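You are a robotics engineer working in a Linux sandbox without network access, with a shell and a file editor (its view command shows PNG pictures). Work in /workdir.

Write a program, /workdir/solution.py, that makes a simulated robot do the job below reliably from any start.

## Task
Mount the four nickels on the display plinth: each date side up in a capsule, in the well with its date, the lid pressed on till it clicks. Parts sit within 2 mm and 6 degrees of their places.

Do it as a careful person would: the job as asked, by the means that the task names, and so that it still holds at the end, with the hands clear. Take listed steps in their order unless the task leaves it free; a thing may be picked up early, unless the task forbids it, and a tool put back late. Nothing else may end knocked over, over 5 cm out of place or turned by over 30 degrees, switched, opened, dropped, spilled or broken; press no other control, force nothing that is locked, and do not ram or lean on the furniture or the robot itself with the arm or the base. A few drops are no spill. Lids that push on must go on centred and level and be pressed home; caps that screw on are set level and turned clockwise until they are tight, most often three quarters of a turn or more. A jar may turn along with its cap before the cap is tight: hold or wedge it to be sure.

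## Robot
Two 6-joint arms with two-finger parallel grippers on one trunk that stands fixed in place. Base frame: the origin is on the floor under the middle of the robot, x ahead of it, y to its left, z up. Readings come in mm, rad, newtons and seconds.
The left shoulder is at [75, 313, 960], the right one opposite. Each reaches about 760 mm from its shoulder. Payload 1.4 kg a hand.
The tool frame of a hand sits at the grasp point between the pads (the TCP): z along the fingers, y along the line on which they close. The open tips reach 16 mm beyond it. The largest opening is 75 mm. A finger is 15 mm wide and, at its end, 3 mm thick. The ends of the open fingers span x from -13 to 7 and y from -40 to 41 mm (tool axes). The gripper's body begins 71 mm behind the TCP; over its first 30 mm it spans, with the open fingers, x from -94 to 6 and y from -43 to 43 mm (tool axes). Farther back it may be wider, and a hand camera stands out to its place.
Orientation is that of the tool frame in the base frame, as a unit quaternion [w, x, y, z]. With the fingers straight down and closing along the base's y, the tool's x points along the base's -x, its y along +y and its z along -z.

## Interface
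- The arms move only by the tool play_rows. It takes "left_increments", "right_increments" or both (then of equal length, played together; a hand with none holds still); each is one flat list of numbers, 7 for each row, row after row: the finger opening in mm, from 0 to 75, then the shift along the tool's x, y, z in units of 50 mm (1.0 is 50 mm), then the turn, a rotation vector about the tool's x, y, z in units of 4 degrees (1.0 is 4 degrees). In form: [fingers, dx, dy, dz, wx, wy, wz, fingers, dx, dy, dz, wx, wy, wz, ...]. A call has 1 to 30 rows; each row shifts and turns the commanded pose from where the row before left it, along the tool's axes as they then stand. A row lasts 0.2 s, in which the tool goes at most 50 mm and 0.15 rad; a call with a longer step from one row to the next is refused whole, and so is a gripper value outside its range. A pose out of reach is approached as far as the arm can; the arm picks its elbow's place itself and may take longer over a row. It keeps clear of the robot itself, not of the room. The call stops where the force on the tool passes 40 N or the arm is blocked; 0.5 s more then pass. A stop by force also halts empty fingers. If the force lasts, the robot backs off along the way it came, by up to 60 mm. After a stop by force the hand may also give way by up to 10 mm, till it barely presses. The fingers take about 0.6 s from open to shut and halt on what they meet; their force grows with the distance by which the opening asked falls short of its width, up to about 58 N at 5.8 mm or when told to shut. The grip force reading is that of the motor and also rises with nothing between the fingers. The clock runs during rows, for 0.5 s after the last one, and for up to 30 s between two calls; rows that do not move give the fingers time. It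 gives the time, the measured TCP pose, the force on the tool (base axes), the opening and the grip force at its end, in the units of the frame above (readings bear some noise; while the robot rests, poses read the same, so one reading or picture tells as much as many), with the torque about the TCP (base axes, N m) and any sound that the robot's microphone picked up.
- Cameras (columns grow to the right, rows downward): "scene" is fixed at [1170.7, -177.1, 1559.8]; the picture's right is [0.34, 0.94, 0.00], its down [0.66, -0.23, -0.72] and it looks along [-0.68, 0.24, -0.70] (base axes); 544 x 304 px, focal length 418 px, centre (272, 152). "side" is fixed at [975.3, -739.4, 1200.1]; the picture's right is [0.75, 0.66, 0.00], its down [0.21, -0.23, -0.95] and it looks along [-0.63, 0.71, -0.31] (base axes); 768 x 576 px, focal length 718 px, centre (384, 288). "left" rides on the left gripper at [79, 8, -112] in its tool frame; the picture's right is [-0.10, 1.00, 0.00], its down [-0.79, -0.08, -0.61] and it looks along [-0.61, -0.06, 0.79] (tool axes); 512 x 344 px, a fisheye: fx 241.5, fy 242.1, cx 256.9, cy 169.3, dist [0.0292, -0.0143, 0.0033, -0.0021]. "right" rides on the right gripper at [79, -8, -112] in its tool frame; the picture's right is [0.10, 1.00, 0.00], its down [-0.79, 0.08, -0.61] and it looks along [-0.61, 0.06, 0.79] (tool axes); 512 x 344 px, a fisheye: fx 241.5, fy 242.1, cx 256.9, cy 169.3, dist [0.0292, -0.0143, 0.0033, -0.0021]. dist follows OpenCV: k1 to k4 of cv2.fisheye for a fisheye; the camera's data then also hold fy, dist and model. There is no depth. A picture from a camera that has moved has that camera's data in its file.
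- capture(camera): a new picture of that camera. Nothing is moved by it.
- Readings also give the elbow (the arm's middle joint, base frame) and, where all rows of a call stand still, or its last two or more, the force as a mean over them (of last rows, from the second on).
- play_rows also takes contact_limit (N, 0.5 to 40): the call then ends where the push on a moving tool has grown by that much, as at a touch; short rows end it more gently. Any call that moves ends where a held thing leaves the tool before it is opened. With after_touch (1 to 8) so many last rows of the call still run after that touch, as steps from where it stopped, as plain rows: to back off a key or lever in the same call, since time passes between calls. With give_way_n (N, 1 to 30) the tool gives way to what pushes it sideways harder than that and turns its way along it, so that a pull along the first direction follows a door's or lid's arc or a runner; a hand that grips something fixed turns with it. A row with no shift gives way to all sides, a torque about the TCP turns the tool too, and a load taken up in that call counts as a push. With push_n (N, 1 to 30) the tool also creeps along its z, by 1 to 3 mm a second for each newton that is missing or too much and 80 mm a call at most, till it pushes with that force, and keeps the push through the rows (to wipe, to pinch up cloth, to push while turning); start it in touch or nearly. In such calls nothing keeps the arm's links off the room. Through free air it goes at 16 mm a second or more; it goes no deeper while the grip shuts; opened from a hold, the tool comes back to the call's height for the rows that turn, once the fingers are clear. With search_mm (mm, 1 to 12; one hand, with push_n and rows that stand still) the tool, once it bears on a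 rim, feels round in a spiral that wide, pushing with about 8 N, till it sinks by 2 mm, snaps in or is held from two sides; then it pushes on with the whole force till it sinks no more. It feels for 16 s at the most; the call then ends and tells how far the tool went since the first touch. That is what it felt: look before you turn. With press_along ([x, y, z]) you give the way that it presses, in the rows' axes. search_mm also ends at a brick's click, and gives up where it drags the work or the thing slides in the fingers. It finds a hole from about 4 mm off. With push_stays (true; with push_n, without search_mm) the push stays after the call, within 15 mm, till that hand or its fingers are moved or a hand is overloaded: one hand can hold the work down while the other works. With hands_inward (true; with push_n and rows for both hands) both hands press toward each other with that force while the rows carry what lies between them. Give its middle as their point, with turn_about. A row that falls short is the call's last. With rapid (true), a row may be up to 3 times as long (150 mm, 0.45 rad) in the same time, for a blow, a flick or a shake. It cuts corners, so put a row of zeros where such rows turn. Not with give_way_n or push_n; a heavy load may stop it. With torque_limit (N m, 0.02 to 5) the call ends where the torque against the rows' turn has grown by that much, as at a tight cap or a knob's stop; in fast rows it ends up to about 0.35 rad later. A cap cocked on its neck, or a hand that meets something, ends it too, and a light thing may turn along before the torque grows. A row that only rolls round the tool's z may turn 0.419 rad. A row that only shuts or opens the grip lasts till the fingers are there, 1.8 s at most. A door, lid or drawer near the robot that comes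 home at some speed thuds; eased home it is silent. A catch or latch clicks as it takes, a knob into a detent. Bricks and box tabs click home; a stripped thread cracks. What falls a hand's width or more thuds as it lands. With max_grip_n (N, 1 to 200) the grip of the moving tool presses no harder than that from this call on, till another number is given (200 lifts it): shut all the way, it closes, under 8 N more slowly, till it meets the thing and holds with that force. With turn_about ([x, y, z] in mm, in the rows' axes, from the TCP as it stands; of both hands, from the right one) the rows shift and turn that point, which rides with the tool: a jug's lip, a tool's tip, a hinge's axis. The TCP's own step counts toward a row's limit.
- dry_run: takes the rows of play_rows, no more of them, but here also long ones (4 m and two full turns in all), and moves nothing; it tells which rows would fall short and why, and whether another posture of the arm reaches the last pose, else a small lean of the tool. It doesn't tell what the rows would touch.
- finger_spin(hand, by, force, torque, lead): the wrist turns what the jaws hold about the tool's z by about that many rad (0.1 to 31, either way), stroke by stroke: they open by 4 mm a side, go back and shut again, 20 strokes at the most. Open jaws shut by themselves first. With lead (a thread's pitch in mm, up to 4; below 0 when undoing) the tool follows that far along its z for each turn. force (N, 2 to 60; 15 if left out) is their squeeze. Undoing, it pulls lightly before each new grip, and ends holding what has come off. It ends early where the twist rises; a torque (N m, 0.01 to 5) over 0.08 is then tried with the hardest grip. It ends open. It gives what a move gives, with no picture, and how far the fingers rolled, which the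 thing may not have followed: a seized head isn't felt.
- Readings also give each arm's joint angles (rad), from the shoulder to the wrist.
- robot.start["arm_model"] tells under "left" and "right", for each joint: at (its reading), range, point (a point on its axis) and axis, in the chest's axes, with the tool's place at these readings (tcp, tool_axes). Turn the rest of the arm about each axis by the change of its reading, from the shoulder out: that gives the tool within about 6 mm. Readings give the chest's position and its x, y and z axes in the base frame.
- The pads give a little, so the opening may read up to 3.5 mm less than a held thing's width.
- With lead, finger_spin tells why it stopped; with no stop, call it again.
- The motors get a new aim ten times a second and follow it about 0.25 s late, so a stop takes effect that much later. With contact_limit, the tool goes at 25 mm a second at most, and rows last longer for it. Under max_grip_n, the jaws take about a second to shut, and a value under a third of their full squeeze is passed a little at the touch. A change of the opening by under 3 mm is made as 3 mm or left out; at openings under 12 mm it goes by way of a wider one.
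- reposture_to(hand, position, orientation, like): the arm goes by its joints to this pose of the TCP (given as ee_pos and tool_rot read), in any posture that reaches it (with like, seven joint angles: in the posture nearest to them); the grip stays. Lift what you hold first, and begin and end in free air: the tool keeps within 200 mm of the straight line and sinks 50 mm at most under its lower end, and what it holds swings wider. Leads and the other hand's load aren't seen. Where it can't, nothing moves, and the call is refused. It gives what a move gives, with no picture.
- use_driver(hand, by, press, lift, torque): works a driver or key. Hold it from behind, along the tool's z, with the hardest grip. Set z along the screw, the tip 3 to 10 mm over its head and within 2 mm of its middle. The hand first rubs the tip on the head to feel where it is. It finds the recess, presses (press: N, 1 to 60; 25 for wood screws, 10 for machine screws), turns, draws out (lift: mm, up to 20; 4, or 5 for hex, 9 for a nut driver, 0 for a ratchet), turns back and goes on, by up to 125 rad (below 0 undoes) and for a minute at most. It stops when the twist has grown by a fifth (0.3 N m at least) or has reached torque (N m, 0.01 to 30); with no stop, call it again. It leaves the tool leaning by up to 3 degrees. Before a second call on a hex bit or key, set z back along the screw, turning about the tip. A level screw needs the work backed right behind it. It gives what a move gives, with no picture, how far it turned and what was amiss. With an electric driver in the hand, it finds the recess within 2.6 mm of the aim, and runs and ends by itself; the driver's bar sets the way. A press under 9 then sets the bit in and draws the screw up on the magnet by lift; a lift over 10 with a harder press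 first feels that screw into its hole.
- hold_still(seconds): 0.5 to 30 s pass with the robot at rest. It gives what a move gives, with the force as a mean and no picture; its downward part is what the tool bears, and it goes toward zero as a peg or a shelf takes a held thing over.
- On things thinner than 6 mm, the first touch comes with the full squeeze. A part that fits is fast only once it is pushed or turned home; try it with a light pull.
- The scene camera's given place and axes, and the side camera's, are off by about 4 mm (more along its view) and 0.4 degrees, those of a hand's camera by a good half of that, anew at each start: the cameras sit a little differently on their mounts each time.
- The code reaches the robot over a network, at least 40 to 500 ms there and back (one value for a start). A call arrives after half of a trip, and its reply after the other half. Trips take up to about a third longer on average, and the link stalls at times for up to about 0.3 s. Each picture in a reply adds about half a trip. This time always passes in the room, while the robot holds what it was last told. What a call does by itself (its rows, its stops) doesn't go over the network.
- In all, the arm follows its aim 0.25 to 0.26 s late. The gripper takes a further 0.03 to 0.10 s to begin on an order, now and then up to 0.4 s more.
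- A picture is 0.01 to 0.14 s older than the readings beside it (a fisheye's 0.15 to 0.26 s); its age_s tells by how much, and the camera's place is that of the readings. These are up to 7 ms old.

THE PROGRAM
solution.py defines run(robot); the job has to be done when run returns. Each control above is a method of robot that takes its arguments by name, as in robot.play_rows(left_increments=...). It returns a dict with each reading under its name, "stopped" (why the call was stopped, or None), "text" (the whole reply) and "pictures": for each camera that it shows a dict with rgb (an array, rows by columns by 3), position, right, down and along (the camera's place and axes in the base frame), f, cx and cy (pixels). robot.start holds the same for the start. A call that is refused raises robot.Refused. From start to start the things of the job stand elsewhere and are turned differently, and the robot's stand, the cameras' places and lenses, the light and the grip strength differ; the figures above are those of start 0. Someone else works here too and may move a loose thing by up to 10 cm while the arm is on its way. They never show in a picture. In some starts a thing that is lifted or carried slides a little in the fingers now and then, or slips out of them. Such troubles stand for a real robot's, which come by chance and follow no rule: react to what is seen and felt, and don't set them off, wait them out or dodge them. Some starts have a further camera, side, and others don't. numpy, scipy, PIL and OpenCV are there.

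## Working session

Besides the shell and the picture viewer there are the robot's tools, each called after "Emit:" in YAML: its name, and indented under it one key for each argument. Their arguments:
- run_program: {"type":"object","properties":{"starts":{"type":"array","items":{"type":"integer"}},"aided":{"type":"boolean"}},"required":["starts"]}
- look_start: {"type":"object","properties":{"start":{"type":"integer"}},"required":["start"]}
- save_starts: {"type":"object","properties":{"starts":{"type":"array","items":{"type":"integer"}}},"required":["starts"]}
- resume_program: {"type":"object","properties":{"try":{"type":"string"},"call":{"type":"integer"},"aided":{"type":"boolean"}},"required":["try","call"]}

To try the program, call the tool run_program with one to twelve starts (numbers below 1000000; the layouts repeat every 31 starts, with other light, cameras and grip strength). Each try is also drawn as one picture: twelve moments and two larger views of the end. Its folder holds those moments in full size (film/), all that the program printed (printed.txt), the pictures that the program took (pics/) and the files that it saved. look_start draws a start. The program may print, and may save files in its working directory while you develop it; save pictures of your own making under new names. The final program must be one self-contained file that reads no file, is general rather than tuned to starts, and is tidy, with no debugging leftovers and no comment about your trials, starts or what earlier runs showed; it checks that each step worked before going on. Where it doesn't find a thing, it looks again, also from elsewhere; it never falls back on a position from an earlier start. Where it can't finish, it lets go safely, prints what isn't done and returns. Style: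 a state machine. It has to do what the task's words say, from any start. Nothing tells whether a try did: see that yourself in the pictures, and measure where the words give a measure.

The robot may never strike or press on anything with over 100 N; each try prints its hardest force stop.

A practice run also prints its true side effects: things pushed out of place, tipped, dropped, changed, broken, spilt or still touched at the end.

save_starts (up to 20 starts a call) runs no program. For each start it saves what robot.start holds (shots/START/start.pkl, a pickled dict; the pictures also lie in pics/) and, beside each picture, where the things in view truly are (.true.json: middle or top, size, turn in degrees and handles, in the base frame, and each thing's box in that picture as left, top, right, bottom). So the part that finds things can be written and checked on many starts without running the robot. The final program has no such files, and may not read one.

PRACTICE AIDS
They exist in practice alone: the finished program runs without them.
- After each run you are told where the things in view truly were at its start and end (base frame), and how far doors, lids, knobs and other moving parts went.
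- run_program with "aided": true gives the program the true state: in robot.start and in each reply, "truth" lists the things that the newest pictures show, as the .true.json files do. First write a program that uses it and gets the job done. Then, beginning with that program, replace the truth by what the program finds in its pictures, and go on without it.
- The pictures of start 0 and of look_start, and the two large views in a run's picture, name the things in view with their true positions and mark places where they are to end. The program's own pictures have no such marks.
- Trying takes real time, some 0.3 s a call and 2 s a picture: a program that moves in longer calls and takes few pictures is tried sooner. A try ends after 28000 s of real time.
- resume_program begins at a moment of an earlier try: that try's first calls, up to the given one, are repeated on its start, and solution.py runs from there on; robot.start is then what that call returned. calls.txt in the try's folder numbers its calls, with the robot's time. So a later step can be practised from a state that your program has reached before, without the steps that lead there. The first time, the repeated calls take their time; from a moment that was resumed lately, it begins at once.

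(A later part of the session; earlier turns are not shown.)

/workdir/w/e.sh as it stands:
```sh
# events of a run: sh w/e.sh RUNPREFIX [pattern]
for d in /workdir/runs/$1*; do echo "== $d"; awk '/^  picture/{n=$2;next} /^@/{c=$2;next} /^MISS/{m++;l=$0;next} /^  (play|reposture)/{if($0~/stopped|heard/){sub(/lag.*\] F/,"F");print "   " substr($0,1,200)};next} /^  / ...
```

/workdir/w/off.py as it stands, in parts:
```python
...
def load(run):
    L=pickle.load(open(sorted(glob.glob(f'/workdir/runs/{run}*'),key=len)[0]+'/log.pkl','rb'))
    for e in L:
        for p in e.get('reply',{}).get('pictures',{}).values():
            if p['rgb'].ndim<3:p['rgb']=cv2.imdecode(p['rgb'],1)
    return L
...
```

View /workdir/w/m.png

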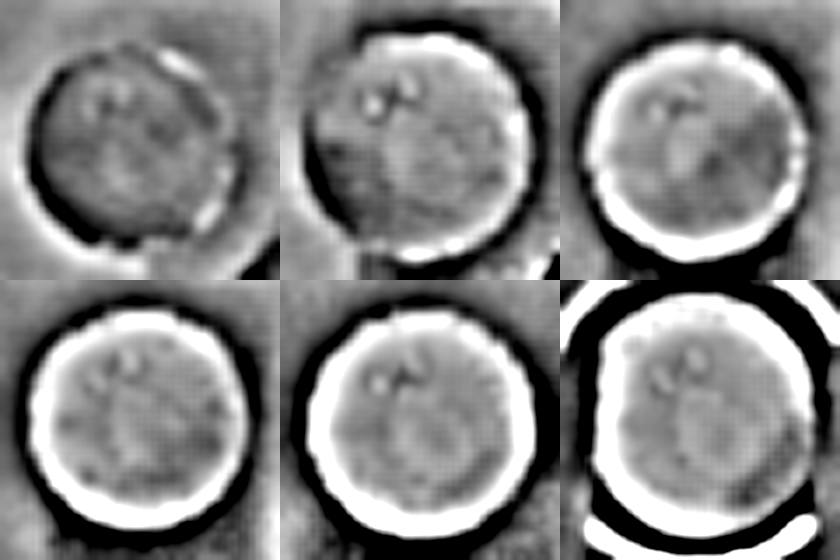

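Emit:
run_program:
  starts: [3563,3571,5544,5903,4091,4181,3816,4035,7007,5649,1285]
  aided: false

```text
start 3563: the program ran to its end; ended at 1084 s after 466 calls; force stops 0; side effects: none; picture: runs/054_start3563/film.png
truly, at the start (base frame, mm): display plinth middle [526.0, 9.0, 769.0], turned -109.0 degrees; coin capsule middle [418.0, 254.0, 780.0], turned -93.0 degrees; old nickel middle [414.0, 34.0, 780.0], turned -119.0 degrees; coin capsule middle [415.0, 198.0, 780.0], turned -93.0 degrees; dark war nickel middle [417.0, -66.0, 780.0], turned -94.0 degrees; coin capsule middle [478.0, 250.0, 780.0], turned -93.0 degrees; shiny nickel middle [413.0, 84.0, 780.0], turned -69.0 degrees; coin capsule middle [475.0, 194.0, 780.0], turned -93.0 degrees; modern nickel middle [415.0, -16.0, 780.0], turned -44.0 degrees; capsule lid middle [465.0, -186.0, 781.0], turned -82.0 degrees; capsule lid middle [473.0, -242.0, 781.0], turned -82.0 degrees; capsule lid middle [524.0, -178.0, 781.0], turned -82.0 degrees; capsule lid middle [533.0, -233.0, 781.0], turned -82.0 degrees; find board middle [403.0, 9.0, 769.0], turned -89.0 degrees; lid board middle [499.0, -210.0, 771.0], turned -82.0 degrees; capsule board middle [447.0, 224.0, 768.0], turned -93.0 degrees
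truly, at the end (base frame, mm): display plinth middle [526.0, 9.0, 769.0], turned -110.0 degrees; coin capsule middle [546.0, 29.0, 778.0], turned -101.0 degrees; old nickel middle [564.0, 76.0, 779.0], turned -109.0 degrees; coin capsule middle [564.0, 76.0, 778.0], turned -102.0 degrees; dark war nickel middle [546.0, 29.0, 779.0], turned -68.0 degrees; coin capsule middle [529.0, -17.0, 778.0], turned -132.0 degrees; shiny nickel middle [529.0, -17.0, 779.0], turned -81.0 degrees; coin capsule middle [512.0, -65.0, 778.0], turned -127.0 degrees; modern nickel middle [512.0, -65.0, 779.0], turned -46.0 degrees; capsule lid middle [529.0, -17.0, 781.0], turned -62.0 degrees; capsule lid middle [546.0, 29.0, 781.0], turned -51.0 degrees; capsule lid middle [512.0, -65.0, 781.0], turned -68.0 degrees; capsule lid middle [564.0, 76.0, 781.0], turned -30.0 degrees; capsule board middle [447.0, 224.0, 768.0], turned -93.0 degrees; lid board middle [499.0, -210.0, 771.0], turned -82.0 degrees
truly, parts that move: coin case lid turns from 0 (shut) to 105 (open) degrees: -0 at the start, -0 to -0 on the way, -0 at the end; scale tare button slides from 0 (shut) to 2 (open) mm: -0 at the start, -0 to -0 on the way, -0 at the end; scale power button slides from 0 (shut) to 2 (open) mm: -0 at the start, -0 to -0 on the way, -0 at the end
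All four nickels are mounted.

start 3571: the program ran to its end; ended at 1144 s after 525 calls; force stops 0; side effects: none; picture: runs/054_start3571/film.png
truly, at the start (base frame, mm): display plinth middle [618.0, -74.0, 769.0], turned 137.0 degrees; coin capsule middle [499.0, 175.0, 780.0], turned -75.0 degrees; old nickel middle [439.0, -18.0, 780.0], turned -125.0 degrees; coin capsule middle [514.0, 121.0, 780.0], turned -75.0 degrees; dark war nickel middle [430.0, -118.0, 780.0], turned -100.0 degrees; coin capsule middle [557.0, 191.0, 780.0], turned -75.0 degrees; shiny nickel middle [443.0, 32.0, 780.0], turned -75.0 degrees; coin capsule middle [572.0, 137.0, 780.0], turned -75.0 degrees; modern nickel middle [434.0, -68.0, 780.0], turned -50.0 degrees; capsule lid middle [412.0, -222.0, 781.0], turned -90.0 degrees; capsule lid middle [412.0, -278.0, 781.0], turned -90.0 degrees; capsule lid middle [472.0, -222.0, 781.0], turned -90.0 degrees; capsule lid middle [472.0, -278.0, 781.0], turned -90.0 degrees; find board middle [425.0, -42.0, 769.0], turned -95.0 degrees; lid board middle [442.0, -250.0, 771.0], turned -90.0 degrees; capsule board middle [536.0, 156.0, 768.0], turned -75.0 degrees
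truly, at the end (base frame, mm): display plinth middle [591.0, -84.0, 769.0], turned 116.0 degrees; coin capsule middle [548.0, -21.0, 778.0], turned -89.0 degrees; old nickel middle [613.0, -156.0, 779.0], turned -149.0 degrees; coin capsule middle [613.0, -156.0, 778.0], turned -116.0 degrees; dark war nickel middle [591.0, -110.0, 779.0], turned -103.0 degrees; coin capsule middle [591.0, -111.0, 778.0], turned -117.0 degrees; shiny nickel middle [570.0, -65.0, 779.0], turned -86.0 degrees; coin capsule middle [570.0, -66.0, 778.0], turned -104.0 degrees; modern nickel middle [548.0, -21.0, 779.0], turned -34.0 degrees; capsule lid middle [613.0, -156.0, 781.0], turned -82.0 degrees; capsule lid middle [548.0, -21.0, 781.0], turned -57.0 degrees; capsule lid middle [570.0, -66.0, 781.0], turned -72.0 degrees; capsule lid middle [591.0, -111.0, 781.0], turned -70.0 degrees; lid board middle [442.0, -250.0, 771.0], turned -90.0 degrees
truly, parts that move: scale tare button slides from 0 (shut) to 2 (open) mm: -0 at the start, -0 to -0 on the way, -0 at the end; scale power button slides from 0 (shut) to 2 (open) mm: -0 at the start, -0 to -0 on the way, -0 at the end; coin case lid turns from 0 (shut) to 105 (open) degrees: -0 at the start, -0 to -0 on the way, -0 at the end
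Setback in pick: the hand does not settle
All four nickels are mounted.

start 5544: the program ran to its end; ended at 1004 s after 410 calls; force stops 0; side effects: none; picture: runs/054_start5544/film.png
truly, at the start (base frame, mm): display plinth middle [521.0, -12.0, 769.0], turned -178.0 degrees; coin capsule middle [375.0, 223.0, 780.0], turned -83.0 degrees; old nickel middle [341.0, 41.0, 780.0], turned -101.0 degrees; coin capsule middle [382.0, 167.0, 780.0], turned -83.0 degrees; dark war nickel middle [372.0, -54.0, 780.0], turned -76.0 degrees; coin capsule middle [434.0, 230.0, 780.0], turned -83.0 degrees; shiny nickel middle [325.0, 89.0, 780.0], turned -51.0 degrees; coin capsule middle [441.0, 175.0, 780.0], turned -83.0 degrees; modern nickel middle [357.0, -6.0, 780.0], turned -26.0 degrees; capsule lid middle [406.0, -177.0, 781.0], turned -76.0 degrees; capsule lid middle [419.0, -231.0, 781.0], turned -76.0 degrees; capsule lid middle [464.0, -162.0, 781.0], turned -76.0 degrees; capsule lid middle [477.0, -216.0, 781.0], turned -76.0 degrees; find board middle [337.0, 14.0, 769.0], turned -71.0 degrees; capsule board middle [408.0, 199.0, 768.0], turned -83.0 degrees; lid board middle [441.0, -196.0, 771.0], turned -76.0 degrees
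truly, at the end (base frame, mm): display plinth middle [511.0, -23.0, 769.0], turned 173.0 degrees; coin capsule middle [535.0, -37.0, 778.0], turned -93.0 degrees; old nickel middle [584.0, -43.0, 779.0], turned -120.0 degrees; coin capsule middle [584.0, -43.0, 778.0], turned -108.0 degrees; dark war nickel middle [535.0, -38.0, 779.0], turned -57.0 degrees; coin capsule middle [486.0, -31.0, 778.0], turned -106.0 degrees; shiny nickel middle [486.0, -31.0, 779.0], turned -49.0 degrees; coin capsule middle [436.0, -24.0, 778.0], turned -104.0 degrees; modern nickel middle [435.0, -24.0, 779.0], turned -23.0 degrees; capsule lid middle [536.0, -37.0, 782.0], turned -56.0 degrees; capsule lid middle [584.0, -43.0, 781.0], turned -54.0 degrees; capsule lid middle [436.0, -24.0, 781.0], turned -58.0 degrees; capsule lid middle [486.0, -31.0, 781.0], turned -59.0 degrees; lid board middle [441.0, -196.0, 771.0], turned -76.0 degrees; capsule board middle [408.0, 199.0, 768.0], turned -83.0 degrees
truly, parts that move: coin case lid turns from 0 (shut) to 105 (open) degrees: -0 at the start, -0 to -0 on the way, -0 at the end; scale tare button slides from 0 (shut) to 2 (open) mm: -0 at the start, -0 to -0 on the way, -0 at the end; scale power button slides from 0 (shut) to 2 (open) mm: -0 at the start, -0 to -0 on the way, -0 at the end; microscope power button slides from 0 (shut) to 2 (open) mm: -0 at the start, -0 to -0 on the way, -0 at the end
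All four nickels are mounted.

start 5903: the program ran to its end; ended at 1321 s after 591 calls; force stops 0; side effects: none; picture: runs/054_start5903/film.png
truly, at the start (base frame, mm): display plinth middle [625.0, 26.0, 769.0], turned 24.0 degrees; coin capsule middle [427.0, 294.0, 780.0], turned -96.0 degrees; old nickel middle [469.0, 90.0, 780.0], turned -118.0 degrees; coin capsule middle [421.0, 238.0, 780.0], turned -96.0 degrees; dark war nickel middle [472.0, -10.0, 780.0], turned -93.0 degrees; coin capsule middle [486.0, 288.0, 780.0], turned -96.0 degrees; shiny nickel middle [468.0, 140.0, 780.0], turned -68.0 degrees; coin capsule middle [481.0, 232.0, 780.0], turned -96.0 degrees; modern nickel middle [471.0, 40.0, 780.0], turned -43.0 degrees; capsule lid middle [414.0, -158.0, 781.0], turned -50.0 degrees; capsule lid middle [450.0, -202.0, 781.0], turned -50.0 degrees; capsule lid middle [460.0, -120.0, 781.0], turned -50.0 degrees; capsule lid middle [496.0, -163.0, 781.0], turned -50.0 degrees; lid board middle [455.0, -161.0, 771.0], turned -50.0 degrees; find board middle [458.0, 65.0, 769.0], turned -88.0 degrees; capsule board middle [454.0, 263.0, 768.0], turned -96.0 degrees
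truly, at the end (base frame, mm): display plinth middle [635.0, 49.0, 769.0], turned 40.0 degrees; coin capsule middle [646.0, 75.0, 778.0], turned -131.0 degrees; old nickel middle [571.0, 11.0, 779.0], turned -140.0 degrees; coin capsule middle [684.0, 107.0, 778.0], turned -117.0 degrees; dark war nickel middle [609.0, 43.0, 779.0], turned -112.0 degrees; coin capsule middle [609.0, 43.0, 778.0], turned -148.0 degrees; shiny nickel middle [645.0, 75.0, 779.0], turned -93.0 degrees; coin capsule middle [571.0, 11.0, 778.0], turned -135.0 degrees; modern nickel middle [684.0, 107.0, 779.0], turned -56.0 degrees; capsule lid middle [684.0, 107.0, 781.0], turned -38.0 degrees; capsule lid middle [571.0, 11.0, 781.0], turned -42.0 degrees; capsule lid middle [646.0, 75.0, 781.0], turned -50.0 degrees; capsule lid middle [609.0, 43.0, 781.0], turned -42.0 degrees; capsule board middle [454.0, 263.0, 768.0], turned -96.0 degrees; lid board middle [455.0, -161.0, 771.0], turned -50.0 degrees
truly, parts that move: coin case lid turns from 0 (shut) to 105 (open) degrees: -0 at the start, -0 to -0 on the way, -0 at the end; scale tare button slides from 0 (shut) to 2 (open) mm: -0 at the start, -0 to -0 on the way, -0 at the end
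Setback in pick: the hand does not settle
All four nickels are mounted.

start 4091: the program ran to its end; ended at 1378 s after 771 calls; force stops 0; side effects: none; picture: runs/054_start4091/film.png
truly, at the start (base frame, mm): display plinth middle [687.0, -99.0, 769.0], turned -166.0 degrees; coin capsule middle [477.0, 169.0, 780.0], turned -64.0 degrees; old nickel middle [499.0, -14.0, 780.0], turned -123.0 degrees; coin capsule middle [502.0, 118.0, 780.0], turned -64.0 degrees; dark war nickel middle [495.0, -114.0, 780.0], turned -98.0 degrees; coin capsule middle [531.0, 195.0, 780.0], turned -64.0 degrees; shiny nickel middle [502.0, 36.0, 780.0], turned -73.0 degrees; coin capsule middle [555.0, 145.0, 780.0], turned -64.0 degrees; modern nickel middle [497.0, -64.0, 780.0], turned -48.0 degrees; capsule lid middle [568.0, -264.0, 781.0], turned -77.0 degrees; capsule lid middle [580.0, -319.0, 781.0], turned -77.0 degrees; capsule lid middle [626.0, -250.0, 781.0], turned -77.0 degrees; capsule lid middle [639.0, -305.0, 781.0], turned -77.0 degrees; capsule board middle [516.0, 157.0, 768.0], turned -64.0 degrees
truly, at the end (base frame, mm): display plinth middle [663.0, -93.0, 769.0], turned -170.0 degrees; coin capsule middle [738.0, -93.0, 778.0], turned -13.0 degrees; old nickel middle [738.0, -93.0, 779.0], turned -52.0 degrees; coin capsule middle [590.0, -119.0, 778.0], turned 2.0 degrees; dark war nickel middle [689.0, -102.0, 779.0], turned -25.0 degrees; coin capsule middle [689.0, -102.0, 778.0], turned -28.0 degrees; shiny nickel middle [640.0, -110.0, 779.0], turned -6.0 degrees; coin capsule middle [640.0, -110.0, 778.0], turned -9.0 degrees; modern nickel middle [591.0, -119.0, 779.0], turned 35.0 degrees; capsule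 lid middle [738.0, -93.0, 781.0], turned 11.0 degrees; capsule lid middle [590.0, -119.0, 781.0], turned 38.0 degrees; capsule lid middle [689.0, -102.0, 781.0], turned 10.0 degrees; capsule lid middle [640.0, -110.0, 781.0], turned 22.0 degrees; lid board middle [603.0, -284.0, 771.0], turned -77.0 degrees; capsule board middle [516.0, 157.0, 768.0], turned -64.0 degrees
truly, parts that move: coin case lid turns from 0 (shut) to 105 (open) degrees: -0 at the start, -0 to -0 on the way, -0 at the end; scale tare button slides from 0 (shut) to 2 (open) mm: -0 at the start, -0 to -0 on the way, -0 at the end; scale power button slides from 0 (shut) to 2 (open) mm: -0 at the start, -0 to -0 on the way, -0 at the end
All four nickels are mounted.

start 4181: the program ran to its end; ended at 1081 s after 498 calls; force stops 0; side effects: none; picture: runs/054_start4181/film.png
truly, at the start (base frame, mm): display plinth middle [561.0, 99.0, 769.0], turned -87.0 degrees; coin capsule middle [519.0, 336.0, 780.0], turned -111.0 degrees; old nickel middle [471.0, 135.0, 780.0], turned -126.0 degrees; coin capsule middle [499.0, 283.0, 780.0], turned -111.0 degrees; dark war nickel middle [461.0, 36.0, 780.0], turned -101.0 degrees; coin capsule middle [575.0, 315.0, 780.0], turned -111.0 degrees; shiny nickel middle [476.0, 185.0, 780.0], turned -76.0 degrees; coin capsule middle [556.0, 262.0, 780.0], turned -111.0 degrees; modern nickel middle [466.0, 85.0, 780.0], turned -51.0 degrees; capsule lid middle [514.0, -94.0, 781.0], turned -112.0 degrees; capsule lid middle [493.0, -146.0, 781.0], turned -112.0 degrees; capsule lid middle [569.0, -116.0, 781.0], turned -112.0 degrees; capsule lid middle [548.0, -168.0, 781.0], turned -112.0 degrees; capsule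 board middle [537.0, 299.0, 768.0], turned -111.0 degrees; lid board middle [531.0, -131.0, 771.0], turned -112.0 degrees
truly, at the end (base frame, mm): display plinth middle [561.0, 99.0, 769.0], turned -87.0 degrees; coin capsule middle [575.0, 76.0, 778.0], turned -140.0 degrees; old nickel middle [570.0, 176.0, 779.0], turned -114.0 degrees; coin capsule middle [578.0, 25.0, 778.0], turned -141.0 degrees; dark war nickel middle [572.0, 126.0, 779.0], turned -86.0 degrees; coin capsule middle [570.0, 175.0, 778.0], turned -126.0 degrees; shiny nickel middle [575.0, 75.0, 779.0], turned -83.0 degrees; coin capsule middle [572.0, 126.0, 778.0], turned -126.0 degrees; modern nickel middle [578.0, 25.0, 779.0], turned -55.0 degrees; capsule lid middle [578.0, 25.0, 781.0], turned -101.0 degrees; capsule lid middle [575.0, 76.0, 781.0], turned -77.0 degrees; capsule lid middle [570.0, 175.0, 781.0], turned -71.0 degrees; capsule lid middle [573.0, 126.0, 782.0], turned -70.0 degrees; capsule board middle [537.0, 299.0, 768.0], turned -111.0 degrees; find board middle [456.0, 112.0, 769.0], turned -96.0 degrees
truly, parts that move: scale tare button slides from 0 (shut) to 2 (open) mm: -0 at the start, -0 to -0 on the way, -0 at the end; coin case lid turns from 0 (shut) to 105 (open) degrees: -0 at the start, -0 to -0 on the way, -0 at the end; scale power button slides from 0 (shut) to 2 (open) mm: -0 at the start, -0 to -0 on the way, -0 at the end
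All four nickels are mounted.

start 3816: the program ran to its end; ended at 1062 s after 469 calls; force stops 0; side effects: none; picture: runs/054_start3816/film.png
truly, at the start (base frame, mm): display plinth middle [622.0, -63.0, 769.0], turned 152.0 degrees; coin capsule middle [423.0, 182.0, 780.0], turned -103.0 degrees; old nickel middle [443.0, -24.0, 780.0], turned -125.0 degrees; coin capsule middle [410.0, 128.0, 780.0], turned -103.0 degrees; dark war nickel middle [433.0, -123.0, 780.0], turned -100.0 degrees; coin capsule middle [481.0, 168.0, 780.0], turned -103.0 degrees; shiny nickel middle [447.0, 26.0, 780.0], turned -75.0 degrees; coin capsule middle [468.0, 114.0, 780.0], turned -103.0 degrees; modern nickel middle [438.0, -74.0, 780.0], turned -50.0 degrees; capsule lid middle [525.0, -246.0, 781.0], turned -81.0 degrees; capsule lid middle [534.0, -301.0, 781.0], turned -81.0 degrees; capsule lid middle [584.0, -237.0, 781.0], turned -81.0 degrees; capsule lid middle [593.0, -292.0, 781.0], turned -81.0 degrees; find board middle [428.0, -48.0, 769.0], turned -95.0 degrees; lid board middle [559.0, -269.0, 771.0], turned -81.0 degrees; capsule board middle [445.0, 148.0, 768.0], turned -103.0 degrees
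truly, at the end (base frame, mm): display plinth middle [585.0, -78.0, 769.0], turned 128.0 degrees; coin capsule middle [530.0, -25.0, 778.0], turned -119.0 degrees; old nickel middle [622.0, -143.0, 779.0], turned -139.0 degrees; coin capsule middle [622.0, -143.0, 778.0], turned -135.0 degrees; dark war nickel middle [591.0, -104.0, 779.0], turned -111.0 degrees; coin capsule middle [561.0, -64.0, 778.0], turned -134.0 degrees; shiny nickel middle [561.0, -64.0, 779.0], turned -92.0 degrees; coin capsule middle [591.0, -104.0, 778.0], turned -137.0 degrees; modern nickel middle [530.0, -25.0, 779.0], turned -43.0 degrees; capsule lid middle [622.0, -143.0, 781.0], turned -69.0 degrees; capsule lid middle [591.0, -104.0, 781.0], turned -54.0 degrees; capsule lid middle [530.0, -25.0, 781.0], turned -57.0 degrees; capsule lid middle [561.0, -64.0, 781.0], turned -56.0 degrees; lid board middle [559.0, -269.0, 771.0], turned -81.0 degrees; capsule board middle [445.0, 148.0, 768.0], turned -103.0 degrees
truly, parts that move: coin case lid turns from 0 (shut) to 105 (open) degrees: -0 at the start, -0 to -0 on the way, -0 at the end; scale power button slides from 0 (shut) to 2 (open) mm: -0 at the start, -0 to -0 on the way, -0 at the end; scale tare button slides from 0 (shut) to 2 (open) mm: -0 at the start, -0 to -0 on the way, -0 at the end
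All four nickels are mounted.

start 4035: the program ran to its end; ended at 904 s after 479 calls; force stops 0; side effects: none; picture: runs/054_start4035/film.png
truly, at the start (base frame, mm): display plinth middle [634.0, 153.0, 769.0], turned 24.0 degrees; coin capsule middle [455.0, 355.0, 780.0], turned -56.0 degrees; old nickel middle [427.0, 180.0, 780.0], turned -93.0 degrees; coin capsule middle [486.0, 309.0, 780.0], turned -56.0 degrees; dark war nickel middle [473.0, 91.0, 780.0], turned -68.0 degrees; coin capsule middle [504.0, 389.0, 780.0], turned -56.0 degrees; shiny nickel middle [405.0, 225.0, 780.0], turned -43.0 degrees; coin capsule middle [536.0, 342.0, 780.0], turned -56.0 degrees; modern nickel middle [450.0, 136.0, 780.0], turned -18.0 degrees; capsule lid middle [373.0, -38.0, 781.0], turned -75.0 degrees; capsule lid middle [387.0, -92.0, 781.0], turned -75.0 degrees; capsule lid middle [431.0, -23.0, 781.0], turned -75.0 degrees; capsule lid middle [445.0, -77.0, 781.0], turned -75.0 degrees; find board middle [428.0, 153.0, 769.0], turned -63.0 degrees; capsule board middle [495.0, 349.0, 768.0], turned -56.0 degrees; lid board middle [409.0, -57.0, 771.0], turned -75.0 degrees
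truly, at the end (base frame, mm): display plinth middle [632.0, 116.0, 769.0], turned 39.0 degrees; coin capsule middle [682.0, 172.0, 778.0], turned -89.0 degrees; old nickel middle [567.0, 78.0, 779.0], turned -120.0 degrees; coin capsule middle [643.0, 141.0, 778.0], turned -88.0 degrees; dark war nickel middle [606.0, 110.0, 779.0], turned -78.0 degrees; coin capsule middle [606.0, 110.0, 778.0], turned -106.0 degrees; shiny nickel middle [643.0, 141.0, 779.0], turned -59.0 degrees; coin capsule middle [567.0, 78.0, 778.0], turned -104.0 degrees; modern nickel middle [682.0, 172.0, 779.0], turned -18.0 degrees; capsule lid middle [682.0, 172.0, 781.0], turned -57.0 degrees; capsule lid middle [606.0, 110.0, 781.0], turned -66.0 degrees; capsule lid middle [643.0, 141.0, 781.0], turned -69.0 degrees; capsule lid middle [567.0, 78.0, 781.0], turned -77.0 degrees; capsule board middle [495.0, 349.0, 768.0], turned -56.0 degrees; find board middle [428.0, 153.0, 769.0], turned -63.0 degrees
truly, parts that move: coin case lid turns from 0 (shut) to 105 (open) degrees: -0 at the start, -0 to -0 on the way, -0 at the end; scale power button slides from 0 (shut) to 2 (open) mm: -0 at the start, -0 to -0 on the way, -0 at the end; scale tare button slides from 0 (shut) to 2 (open) mm: -0 at the start, -0 to -0 on the way, -0 at the end
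All four nickels are mounted.

start 7007: the program ran to its end; ended at 747 s after 358 calls; force stops 0; side effects: none; picture: runs/054_start7007/film.png
truly, at the start (base frame, mm): display plinth middle [489.0, -5.0, 769.0], turned -90.0 degrees; coin capsule middle [351.0, 230.0, 780.0], turned -107.0 degrees; old nickel middle [334.0, 20.0, 780.0], turned -104.0 degrees; coin capsule middle [334.0, 176.0, 780.0], turned -107.0 degrees; dark war nickel middle [362.0, -76.0, 780.0], turned -79.0 degrees; coin capsule middle [408.0, 212.0, 780.0], turned -107.0 degrees; shiny nickel middle [321.0, 68.0, 780.0], turned -54.0 degrees; coin capsule middle [391.0, 158.0, 780.0], turned -107.0 degrees; modern nickel middle [348.0, -28.0, 780.0], turned -29.0 degrees; capsule lid middle [359.0, -171.0, 781.0], turned -101.0 degrees; capsule lid middle [348.0, -226.0, 781.0], turned -101.0 degrees; capsule lid middle [418.0, -182.0, 781.0], turned -101.0 degrees; capsule lid middle [407.0, -237.0, 781.0], turned -101.0 degrees; capsule board middle [371.0, 194.0, 768.0], turned -107.0 degrees; find board middle [330.0, -7.0, 769.0], turned -74.0 degrees; lid board middle [383.0, -204.0, 771.0], turned -101.0 degrees
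truly, at the end (base frame, mm): display plinth middle [489.0, -5.0, 769.0], turned -90.0 degrees; coin capsule middle [502.0, -79.0, 778.0], turned -124.0 degrees; old nickel middle [501.0, 71.0, 779.0], turned -74.0 degrees; coin capsule middle [501.0, 21.0, 778.0], turned -127.0 degrees; dark war nickel middle [501.0, 20.0, 779.0], turned -75.0 degrees; coin capsule middle [502.0, 71.0, 778.0], turned -106.0 degrees; shiny nickel middle [502.0, -29.0, 779.0], turned -77.0 degrees; coin capsule middle [502.0, -29.0, 778.0], turned -131.0 degrees; modern nickel middle [502.0, -79.0, 779.0], turned -21.0 degrees; capsule lid middle [501.0, 21.0, 781.0], turned -79.0 degrees; capsule lid middle [502.0, -29.0, 781.0], turned -74.0 degrees; capsule lid middle [502.0, 71.0, 781.0], turned -72.0 degrees; capsule lid middle [502.0, -79.0, 781.0], turned -79.0 degrees; capsule board middle [371.0, 194.0, 768.0], turned -107.0 degrees; lid board middle [383.0, -204.0, 771.0], turned -101.0 degrees
truly, parts that move: coin case lid turns from 0 (shut) to 105 (open) degrees: -0 at the start, -0 to -0 on the way, -0 at the end; scale power button slides from 0 (shut) to 2 (open) mm: -0 at the start, -0 to -0 on the way, -0 at the end; scale tare button slides from 0 (shut) to 2 (open) mm: -0 at the start, -0 to -0 on the way, -0 at the end
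All four nickels are mounted.

start 5649: the program ran to its end; ended at 1211 s after 632 calls; force stops 0; side effects: none; picture: runs/054_start5649/film.png
truly, at the start (base frame, mm): display plinth middle [572.0, 112.0, 769.0], turned 157.0 degrees; coin capsule middle [500.0, 355.0, 780.0], turned -86.0 degrees; old nickel middle [399.0, 132.0, 780.0], turned -122.0 degrees; coin capsule middle [504.0, 299.0, 780.0], turned -86.0 degrees; dark war nickel middle [396.0, 32.0, 780.0], turned -97.0 degrees; coin capsule middle [560.0, 360.0, 780.0], turned -86.0 degrees; shiny nickel middle [401.0, 182.0, 780.0], turned -72.0 degrees; coin capsule middle [564.0, 304.0, 780.0], turned -86.0 degrees; modern nickel middle [397.0, 82.0, 780.0], turned -47.0 degrees; capsule lid middle [517.0, -98.0, 781.0], turned -120.0 degrees; capsule lid middle [490.0, -146.0, 781.0], turned -120.0 degrees; capsule lid middle [569.0, -127.0, 781.0], turned -120.0 degrees; capsule lid middle [542.0, -176.0, 781.0], turned -120.0 degrees; capsule board middle [532.0, 330.0, 768.0], turned -86.0 degrees; lid board middle [529.0, -137.0, 771.0], turned -120.0 degrees
truly, at the end (base frame, mm): display plinth middle [547.0, 145.0, 769.0], turned 134.0 degrees; coin capsule middle [589.0, 82.0, 778.0], turned -102.0 degrees; old nickel middle [589.0, 82.0, 779.0], turned -110.0 degrees; coin capsule middle [554.0, 119.0, 778.0], turned -98.0 degrees; dark war nickel middle [554.0, 119.0, 779.0], turned -71.0 degrees; coin capsule middle [521.0, 155.0, 778.0], turned -106.0 degrees; shiny nickel middle [521.0, 156.0, 779.0], turned -60.0 degrees; coin capsule middle [487.0, 191.0, 778.0], turned -87.0 degrees; modern nickel middle [486.0, 191.0, 779.0], turned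 -15.0 degrees; capsule lid middle [521.0, 155.0, 781.0], turned -69.0 degrees; capsule lid middle [589.0, 82.0, 781.0], turned -67.0 degrees; capsule lid middle [487.0, 191.0, 782.0], turned -61.0 degrees; capsule lid middle [554.0, 119.0, 781.0], turned -61.0 degrees; capsule board middle [532.0, 330.0, 768.0], turned -86.0 degrees; lid board middle [529.0, -137.0, 771.0], turned -120.0 degrees
truly, parts that move: small loupe lens turns from 0 (shut) to -170 (open) degrees: -0 at the start, -0 to -0 on the way, -0 at the end; large loupe lens turns from 0 (shut) to -170 (open) degrees: -145 at the start, -145 to -145 on the way, -145 at the end; scale tare button slides from 0 (shut) to 2 (open) mm: -0 at the start, -0 to -0 on the way, -0 at the end; scale power button slides from 0 (shut) to 2 (open) mm: -0 at the start, -0 to -0 on the way, -0 at the end; coin case lid turns from 0 (shut) to 105 (open) degrees: -0 at the start, -0 to -0 on the way, -0 at the end
All four nickels are mounted.

start 1285: the program ran to its end; ended at 1095 s after 604 calls; force stops 0; side effects: none; picture: runs/054_start1285/film.png
truly, at the start (base frame, mm): display plinth middle [612.0, 26.0, 769.0], turned -177.0 degrees; coin capsule middle [532.0, 251.0, 780.0], turned -101.0 degrees; old nickel middle [427.0, 156.0, 780.0], turned -111.0 degrees; coin capsule middle [521.0, 196.0, 780.0], turned -101.0 degrees; dark war nickel middle [442.0, 58.0, 780.0], turned -86.0 degrees; coin capsule middle [591.0, 239.0, 780.0], turned -101.0 degrees; shiny nickel middle [419.0, 206.0, 780.0], turned -61.0 degrees; coin capsule middle [580.0, 184.0, 780.0], turned -101.0 degrees; modern nickel middle [434.0, 107.0, 780.0], turned -36.0 degrees; capsule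 lid middle [520.0, -96.0, 781.0], turned -117.0 degrees; capsule lid middle [495.0, -146.0, 781.0], turned -117.0 degrees; capsule lid middle [574.0, -123.0, 781.0], turned -117.0 degrees; capsule lid middle [548.0, -173.0, 781.0], turned -117.0 degrees; lid board middle [534.0, -135.0, 771.0], turned -117.0 degrees; find board middle [419.0, 130.0, 769.0], turned -81.0 degrees
truly, at the end (base frame, mm): display plinth middle [609.0, 5.0, 769.0], turned 168.0 degrees; coin capsule middle [582.0, -1.0, 778.0], turned -65.0 degrees; old nickel middle [679.0, -22.0, 779.0], turned -69.0 degrees; coin capsule middle [631.0, -11.0, 778.0], turned -65.0 degrees; dark war nickel middle [631.0, -11.0, 779.0], turned -25.0 degrees; coin capsule middle [680.0, -22.0, 778.0], turned -79.0 degrees; shiny nickel middle [582.0, -1.0, 779.0], turned -18.0 degrees; coin capsule middle [534.0, 9.0, 778.0], turned -65.0 degrees; modern nickel middle [534.0, 9.0, 779.0], turned 25.0 degrees; capsule lid middle [582.0, -1.0, 781.0], turned -44.0 degrees; capsule lid middle [631.0, -11.0, 781.0], turned -48.0 degrees; capsule lid middle [680.0, -22.0, 781.0], turned -46.0 degrees; capsule lid middle [534.0, 9.0, 781.0], turned -20.0 degrees; find board middle [419.0, 130.0, 769.0], turned -81.0 degrees; capsule board middle [556.0, 218.0, 768.0], turned -101.0 degrees
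truly, parts that move: coin case lid turns from 0 (shut) to 105 (open) degrees: -0 at the start, -0 to -0 on the way, -0 at the end; scale tare button slides from 0 (shut) to 2 (open) mm: -0 at the start, -0 to -0 on the way, -0 at the end; scale power button slides from 0 (shut) to 2 (open) mm: -0 at the start, -0 to -0 on the way, -0 at the end
All four nickels are mounted.
```

```bash
cd /workdir; for r in 033 034 035 036 037 038 039 046 047; do python w/ev.py $r 2>/dev/null | grep "22" ; done | cut -c1-200; cat w/off.py | head -20; sed -n 1,60p src/y_dev.py
```

```text
035_start222 12 ['old', 'dar', 'shi', 'mod'] max off 1.4 []
035_start225 12 ['old', 'dar', 'shi', 'mod'] max off 1.2 []
036_start225 5 ['-', '-', 'shi', 'mod'] max off 0.6 []
038_start225 6 ['-', 'dar', 'shi', 'mod'] max off 1.4 []
039_start407 12 ['old', 'dar', 'shi', 'mod'] max off 1.5 [((0, 2), ('lid', np.float64(0.9873509872327327), 22.0, 0))]
039_start412 11 ['old', 'dar', 'shi', 'mod'] max off 1.4 [((0, 2), ('lid', np.float64(1.1203943699247771), 22.0, 0))]
039_start413 12 ['old', 'dar', 'shi', 'mod'] max off 1.8 [((0, 2), ('lid', np.float64(1.7486042321895197), 22.0, 0))]
039_start415 12 ['old', 'dar', 'shi', 'mod'] max off 2.1 [((2, 2), ('lid', np.float64(0.9258257942064041), 22.0, 0))]
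047_start512 12 ['old', 'dar', 'shi', 'mod'] max off 1.4 [((3, 2), ('lid', np.float64(0.8815342102267716), 22.0, 0))]
047_start520 12 ['old', 'dar', 'shi', 'mod'] max off 1.2 [((1, 1), ('dar', np.float64(1.2255477229317835), 19.0, 180))]
# offline helpers on logged runs
import sys,glob,pickle;sys.path.insert(0,'/workdir/w')
from lib import *
def load(run):
    L=pickle.load(open(sorted(glob.glob(f'/workdir/runs/{run}*'),key=len)[0]+'/log.pkl','rb'))
    for e in L:
        for p in e.get('reply',{}).get('pictures',{}).values():
            if p['rgb'].ndim<3:p['rgb']=cv2.imdecode(p['rgb'],1)
    return L
def masked(e,held=None,level=None):
    v=View(list(e['reply']['pictures'].values())[0])
    for hull in [(h+(0,e['opening']/2,0))*(1,s,1) for h in FINGER_HULLS for s in(-1,1)]+[BODY_HULL]: v.hide(transform(inverse(e['mount']),hull))
    if held: v.hide(transform(inverse(e['mount'])@frame(held[1],level),{'capsule':CAPSULE,'coin':COIN,'lid':LID}[held[0]].hull()))
    return v
def pairs(L):
    out={}
    for e in L:
        if e['kind']=='picture': p=e
        if e['kind']=='locate': out[p['n']]=(p,e)
    return out


# DEV-BEGIN
import pickle
np.set_printoptions(precision=2, suppress=True, linewidth=220)
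LOG = []
OUT = []
TRUTH = [None]


class Fatal(Exception):
    pass


def say(*words):
    OUT.append(" ".join(str(np.round(w, 2)) if isinstance(w, (float, np.ndarray)) else str(w) for w in words))


def trace(kind, arm, *more):
    r = arm.reading
    entry = dict(kind=kind, hand=arm.hand, aim=arm.aim.copy(), q=arm.joints(), bias=arm.bias.copy(), mount=arm.mount, tool=arm.pose((0, 0, 0)),
                 opening=arm.read("opening"), t=r["time_s"], trim=arm.trim.copy())
    if kind in ("play", "reposture"):
        extra = [l for l in r["text"].split("\n") if not l.startswith(("left_", "right_", "chest", "time_s")) and "joints allow" not in l]
        say(" ", kind, arm.hand[0], r["time_s"], "tip", arm.pose()[:3, 3], "lag", (1e3 * (arm.aim - arm.joints())).round(1), "F", arm.read("contact_force"),
            "op", arm.read("opening"), arm.read("finger_force"), r["stopped"] or "", *extra)
    elif kind == "picture":
        entry["reply"] = more[0]
        TRUTH[:] = [more[0].get("truth")]
        entry["n"] = sum(e["kind"] == "picture" for e in LOG)
        say("  picture", entry["n"])
    elif kind == "locate":
        entry.update(board=more[0].name, pose=more[0].pose.copy(), edges=more[0].edges(), held=arm.held and arm.held.kind.name, held_at=arm.held_at)
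        say("  locate", more[0].name, more[1].count, more[1].share, more[1].state[:3], np.degrees(more[1].state[3:6]), more[1].state[6:10])
    elif kind in ("sight", "held"):
        entry.update(part=more[0].kind.name, place=more[0].place.copy(), pose=more[0].board.pose.copy(), held_at=arm.held_at, tilt=arm.stance.tilt)
        say("  " + kind, more[0].kind.name, more[1].count, more[1].share, more[1].state[:2], more[1].state[8:10], "->", more[0].place + more[1].state[:3])
    elif kind == "calibrate":
        say("  calibrate", more[0].share, more[0].state[:3], more[0].state[6])
    LOG.append(entry)


def truth(part):
    """(dz, tilt) of the true thing of the part's kind nearest to where it is believed to be, and its offset from the plinth's well."""
    t = TRUTH[0]
    if not t:
        return ""
    t = t["things"] if isinstance(t, dict) else t
    key = {"capsule": "coin capsule", "coin": "nickel", "lid": "capsule lid"}[part.kind.name]
    c = [x for x in t if key in x["name"]]
    if not c:
        return "truth: none"
    x = min(c, key=lambda x: length(x["centre"] - part.position()))
    if part.board.name == "table":
        return f"truth {x['name']} {x['centre']} tilt {x.get('tilt')}"
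    p = [x for x in t if x["name"] == "display plinth"]
    o = ""
    if p and part.board.name == "plinth":
        o = (transform(inverse(level(*p[0]["centre"][:2], np.radians(p[0]["yaw"]))), x["centre"]) - min(ROW, key=lambda r: length(r - part.place)))[:2].round(1)
    return f"truth {x['name']} z {x['centre'][2] - 760} tilt {x.get('tilt')} {o}"
```

```bash
cd /workdir; for s in 039_start407 039_start413 047_start512; do sh w/e.sh $s "lid\|heard\|PRESS" | grep -av "PICK\|HELD" | cut -c1-210; done; python - <<'E'
import pickle
L=pickle.load(open('/workdir/runs/039_start407/log.pkl','rb'))
t=[e['reply']['truth'] for e in L if e['kind']=='picture' and e['reply'].get('truth')][-1]
t=t['things'] if isinstance(t,dict) else t
print([x for x in t if 'lid' in x['name']][:2])
E
```

```text
== /workdir/runs/039_start407
@140/47 PUT lid right plinth [74.62 12.29 21.55] spare 80.55
@154/52 CHECK lid True [0.27 0.12 0. ] truth capsule lid z 22.0 tilt 0 [0.2 -0.4] (10 [0.53 -0.06 -0.71])
     play r 329.6 tip [495.64 -46.66 777.89] F [-1.1, -1.5, 13.5] op 3.9 0.1  heard: snap
@155/54 PRESS 13 True [11. 86. 42. 69. 99. -2.] (3 [-0.64 -0.95 0.22])
@167/55 CHECK lid True [0.8 -0.54 0. ] truth capsule lid z 21.0 tilt 0 [0.8 -1.2]
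@270/83 PUT lid right plinth [-74.33 12.15 20.32] spare 10.83
@284/88 CHECK lid True [-0.1 -0.22 0. ] truth capsule lid z 22.0 tilt 0 [1. -0.2] (10 [0.1 -0.4 -0.62])
     play r 620.1 tip [ 617.84 -136.03  791.44] F [-8.3, -0.7, 0.4] op 3.4 0.1  heard: snap
@285/89 PRESS 13 True [15. 100. 44. 69. 106. -4.] (3 [0.01 -0.2 2.25])
@295/90 CHECK lid True [0.05 -0.33 0. ] truth capsule lid z 22.0 tilt 0 [1. -0.2]
@395/120 PUT lid right plinth [-24.34 12.61 20.92] spare 38.47
@409/125 CHECK lid True [-0.08 0.3 0. ] truth capsule lid z 22.0 tilt 0 [1.8 0.5] (10 [0.17 0.19 0.47])
     play r 901.1 tip [ 575.94 -104.01  775.64] F [0.7, -1.8, 15.9] op 1.7 0.0  heard: snap
@410/126 PRESS 16 True [14. 108. 57. 86. 124. -5.] (2 [0.35 -0.71 -1.74])
@420/127 CHECK lid True [-0.19 -0.68 0. ] truth capsule lid z 21.0 tilt 0 [1. -0.1]
@503/155 PUT lid right plinth [24.52 12.12 21.07] spare 60.24
@525/161 CHECK lid True [0.6 0.48 0. ] truth capsule lid z 22.0 tilt 0 [1. 0.1] (18 [0.75 0.4 -1. ])
     play r 1151.7 tip [538.15 -76.31 775.89] F [1.8, -2.2, 15.4] op 2.2 0.1  heard: snap
@526/162 PRESS 16 True [14. 105. 54. 80. 121. -5.] (2 [-0.62 -0.91 -0.65])
@536/163 CHECK lid True [0.93 -0.61 0. ] truth capsule lid z 21.0 tilt 0 [0.8 -1.3]
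== /workdir/runs/039_start413
@97/33 PUT lid left plinth [-75.6 12.62 20.34] spare 4.2
@110/37 CHECK lid True [0.01 -0.13 0. ] truth capsule lid z 22.0 tilt 0 [-1. -0.6] (9 [-0.41 -0.28 0.48])
     play l 226.6 tip [576.01  38.77 786.36] F [5.7, -5.2, -1.0] op 2.6 0.0  heard: snap
@111/38 PRESS 13 True [-18. 98. 50. 59. -110. -2.] (6 [-0.95 0.22 1.44])
@124/39 CHECK lid True [0.34 -1.56 0. ] truth capsule lid z 22.0 tilt 0 [-0.8 -1.5]
@196/61 PUT lid left plinth [-24.54 11.94 20.95] spare 55.96
@211/67 CHECK lid True [0.22 0.94 0. ] truth capsule lid z 22.0 tilt 0 [-0.1 0.1] (11 [-0.32 0.52 -0.81])
     play l 433.1 tip [523.66  53.29 776.53] F [-3.0, 0.1, 15.3] op 2.3 0.1  heard: snap
@212/68 PRESS 16 True [-16. 104. 58. 67. -122. 0.] (3 [0.22 -0.42 -0.96])
@223/69 CHECK lid True [-0.89 -0.48 0. ] truth capsule lid z 21.0 tilt 0 [-0.8 -1.1]
@283/89 PUT lid left plinth [24.7 11.91 22.6 ] spare 103.54
@292/93 CHECK lid True [1.33 -0.23 0. ] truth capsule lid z 22.0 tilt 0 [0.2 -0.5] (5 [0.13 -0.45 -0.39])
     play l 574.0 tip [475.15  62.95 776.74] F [-1.5, -0.7, 16.4] op 1.7 0.0  heard: snap
@293/94 PRESS 16 True [-15. 97. 49. 74. -120. 0.] (2 [1.03 -0.55 -1.6 ])
@303/95 CHECK lid True [0.16 -0.43 0. ] truth capsule lid z 21.0 tilt 0 [-0.8 -0.7]
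@365/116 PUT lid right plinth [75.38 11.46 20.88] spare 64.95
@374/120 CHECK lid True [-0.11 -0.11 0. ] truth capsule lid z 22.0 tilt 0 [0.4 -1.1] (5 [-0.05 -0.21 -0.32])
     play r 729.9 tip [438.56  72.16 779.66] F [-0.7, -2.9, 11.3] op 2.6 0.0  heard: snap
@375/122 PRESS 13 True [14. 96. 43. 53. 94. 2.] (5 [-1.26 0.83 -1.38])
@387/123 CHECK lid True [-0. 0.06 0. ] truth capsule lid z 21.0 tilt 0 [0.4 -1.1]
== /workdir/runs/047_start512
@241/78 PUT lid left plinth [75.2 12.52 20.44] spare 88.02
@272/90 FOUND [487.33 264.57 11.17] truth capsule lid [489.0, 266.0, 762.0] tilt 180
@317/105 FOUND [313.7 -100.67 0.77] truth capsule lid [314.0, -97.0, 762.0] tilt 0
@335/108 PUT lid left plinth [75.2 12.52 20.39] spare 90.09
     play l 684.4 tip [470.03  13.84 780.51] F [0.8, -0.9, 0.3] op 45.1 0.0  heard: snap
@357/115 CHECK lid True [0.88 0.03 0. ] truth capsule lid z 22.0 tilt 0 [1.1 0. ] (18 [0.91 0.41 0.94])
@358/116 PRESS 13 True [-16. 87. 47. 55. -101. 0.] (3 [0.17 -0.39 -1.35])
@368/117 CHECK lid True [-0.29 -0.25 0. ] truth capsule lid z 22.0 tilt 0 [0.1 -0.1]
@509/161 PUT lid left plinth [25.2 12.41 21.9 ] spare 105.83
@524/166 CHECK lid True [-0. -0.71 0. ] truth capsule lid z 22.0 tilt 0 [0.4 0.1] (11 [-0.08 -0.62 -0.84])
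     play l 1022.7 tip [478.45  66.01 778.57] F [-3.2, -0.3, 14.5] op 2.6 0.1  heard: snap
@525/167 PRESS 13 True [-13. 82. 43. 60. -100. 2.] (2 [-0.23 -1.18 -2.53])
@534/168 CHECK lid True [-0.74 -0.12 0. ] truth capsule lid z 21.0 tilt 0 [0.3 1.1]
@691/219 PUT lid left plinth [-25.59 12.4 22.01] spare 120.63
@706/225 CHECK lid True [0.08 -0.17 0. ] truth capsule lid z 22.0 tilt 0 [-1.4 1. ] (11 [-0.08 0.16 -1.11])
     play l 1371.7 tip [486.38 117.96 778.37] F [-1.7, -0.5, 13.5] op 2.2 0.2  heard: snap
@707/226 PRESS 13 True [-15. 81. 39. 61. -97. -0.] (3 [-0.02 0.3 1. ])
@717/227 CHECK lid True [0.16 -0.06 0. ] truth capsule lid z 21.0 tilt 0 [-1.4 1. ]
@877/278 PUT lid right coin [75. 12. 16.7] spare 169.5
@886/282 CHECK lid True [-0.17 -1.05 0. ] truth capsule lid z 18.0 tilt 0 (5 [0.03 -1.07 -1.28])
@900/285 PUT lid left plinth [-75.44 11.16 20.61] spare 131.57
@911/289 CHECK lid True [0.08 0.17 0. ] truth capsule lid z 22.0 tilt 0 [0.1 0.4] (7 [-0.49 0.17 0.62])
     play l 1779.0 tip [490.57 169.59 778.35] F [-2.0, -0.3, 14.0] op 2.6 0.1  heard: snap
@912/290 PRESS 13 True [-11. 79. 38. 61. -98. 4.] (3 [-0.21 -0.57 -0.17])
@922/291 CHECK lid True [-0.01 1.23 0. ] truth capsule lid z 21.0 tilt 0 [-0. 1.4]
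[{'name': 'capsule lid', 'centre': [513.0, -44.0, 781.0], 'size': [35.0, 35.0, 4.0], 'yaw': -52.0, 'tilt': 0, 'foot_top_z': [779.0, 783.0]}, {'name': 'capsule lid', 'centre': [632.0, -135.0, 782.0], 'size': [35.0, 35.0, 4.0], 'yaw': -56.0, 'tilt': 0, 'foot_top_z': [780.0, 784.0]}]
```

```bash
cd /workdir; ls runs/047_start512/*.pkl | tr '\n' ' ' | cut -c1-900; echo; ls runs/039_start407/*.pkl | sed 's/.*job//' | tr '\n' ' '; cat w/hook_old.py; sed -n 60,134p src/y_dev.py; grep -a -A45 "^@284" runs/039_start407/out.txt | head -30 | cut -c1-200
```

```text
runs/047_start512/job106.pkl runs/047_start512/job107.pkl runs/047_start512/job118.pkl runs/047_start512/job119.pkl runs/047_start512/job151.pkl runs/047_start512/job158.pkl runs/047_start512/job169.pkl runs/047_start512/job19.pkl runs/047_start512/job197.pkl runs/047_start512/job204.pkl runs/047_start512/job214.pkl runs/047_start512/job229.pkl runs/047_start512/job23.pkl runs/047_start512/job230.pkl runs/047_start512/job241.pkl runs/047_start512/job242.pkl runs/047_start512/job272.pkl runs/047_start512/job279.pkl runs/047_start512/job288.pkl runs/047_start512/job317.pkl runs/047_start512/job324.pkl runs/047_start512/job335.pkl runs/047_start512/job35.pkl runs/047_start512/job357.pkl runs/047_start512/job358.pkl runs/047_start512/job368.pkl runs/047_start512/job369.pkl runs/047_start512/job377.pkl runs/047_start512/job390.pkl runs/047_start512/job391.pkl runs/047_start512/job400.pkl runs

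102.pkl 105.pkl 115.pkl 127.pkl 128.pkl 140.pkl 154.pkl 155.pkl 167.pkl 168.pkl 182.pkl 192.pkl 193.pkl 206.pkl 21.pkl 226.pkl 227.pkl 236.pkl 25.pkl 260.pkl 261.pkl 270.pkl 284.pkl 285.pkl 295.pkl 296.pkl 308.pkl 317.pkl 318.pkl 332.pkl 350.pkl 351.pkl 359.pkl 375.pkl 376.pkl 382.pkl 383.pkl 395.pkl 409.pkl 410.pkl 420.pkl 421.pkl 437.pkl 450.pkl 451.pkl 467.pkl 476.pkl 477.pkl 485.pkl 494.pkl 495.pkl 503.pkl 525.pkl 526.pkl 536.pkl 537.pkl 63.pkl 68.pkl 74.pkl 89.pkl runs/039_start407/log.pkl MAXT=14
def stop(job,state): return False
for b in job.boards+[job.table]:
    n=Board(b.name);b.posts,b.post_radius=n.posts,n.post_radius
for p in job.parts()+job.coins+([job.errand.part] if job.errand else []):
    for k,v in Part(p.kind,None,p.place).__dict__.items(): p.__dict__.setdefault(k,v)
job.latest=job.earlier[0]
    return f"truth {x['name']} z {x['centre'][2] - 760} tilt {x.get('tilt')} {o}"


def held_truth(arm, part):
    t = TRUTH[0]
    if not t:
        return ""
    t = t["things"] if isinstance(t, dict) else t
    key = {"capsule": "coin capsule", "coin": " nickel", "lid": "capsule lid"}[part.kind.name]
    c = [x for x in t if key in x["name"]]
    x = c and min(c, key=lambda x: length(x["centre"] - arm.pose()[:3, 3]))
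    return x and (x["centre"], x.get("tilt"))


INJECT = []


def inject(job):
    """Test faults: an offset of the release, or a drop at a share of the way."""
    e = job.errand
    if not INJECT or e.board is not job.plinth:
        return 0
    what = INJECT.pop(0)
    say("INJECT", what)
    if what is None:
        return 0
    if what[0] == "drop":
        a = e.arm
        goal = transform(e.board.pose, e.place + (what[2], what[3], 0))
        a.travel(a.pose()[:3, 3] * (1 - what[1]) + goal * what[1], CARRY_HEIGHT)
        a.grip(e.part.kind.gape)
        raise Trouble("dropped for a test")
    return np.r_[what, 0]


class Counted:
    """The robot, with its calls counted for checkpoints."""
    def __init__(self, robot):
        self.robot, self.start, self.Refused, self.calls = robot, robot.start, robot.Refused, 0

    def __getattr__(self, name):
        if name.startswith("__"):
        def call(**k):
            self.calls += 1
            return getattr(self.robot, name)(**k)
        return call

    def __reduce__(self):
        return (int, (self.calls,))


def checkpoint(job, state=None):
    if isinstance(job.robot, Counted):
        say("@", job.robot.calls, state and state.__name__)
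        job.resume = state and state.__name__
        pickle.dump(job, open(f"job{job.robot.calls}.pkl", "wb"))


def restore(robot, path):
    job = pickle.load(open(path, "rb"))
    robot.calls = job.robot
    for holder in [job] + job.arms:
        holder.robot = robot
    return job


def dump():
    for e in LOG:
        if "reply" in e:
            e["reply"] = dict(pictures={k: dict(p, rgb=cv2.imencode(".jpg", p["rgb"], [1, 97, cv2.IMWRITE_JPEG_SAMPLING_FACTOR, 0x111111])[1]) for k, p in e["reply"]["pictures"].items()},
                              truth=e["reply"].get("truth"))
    pickle.dump(LOG, open("log.pkl", "wb"))
    open("out.txt", "w").write("\n".join(OUT) + "\n")
# DEV-END
```

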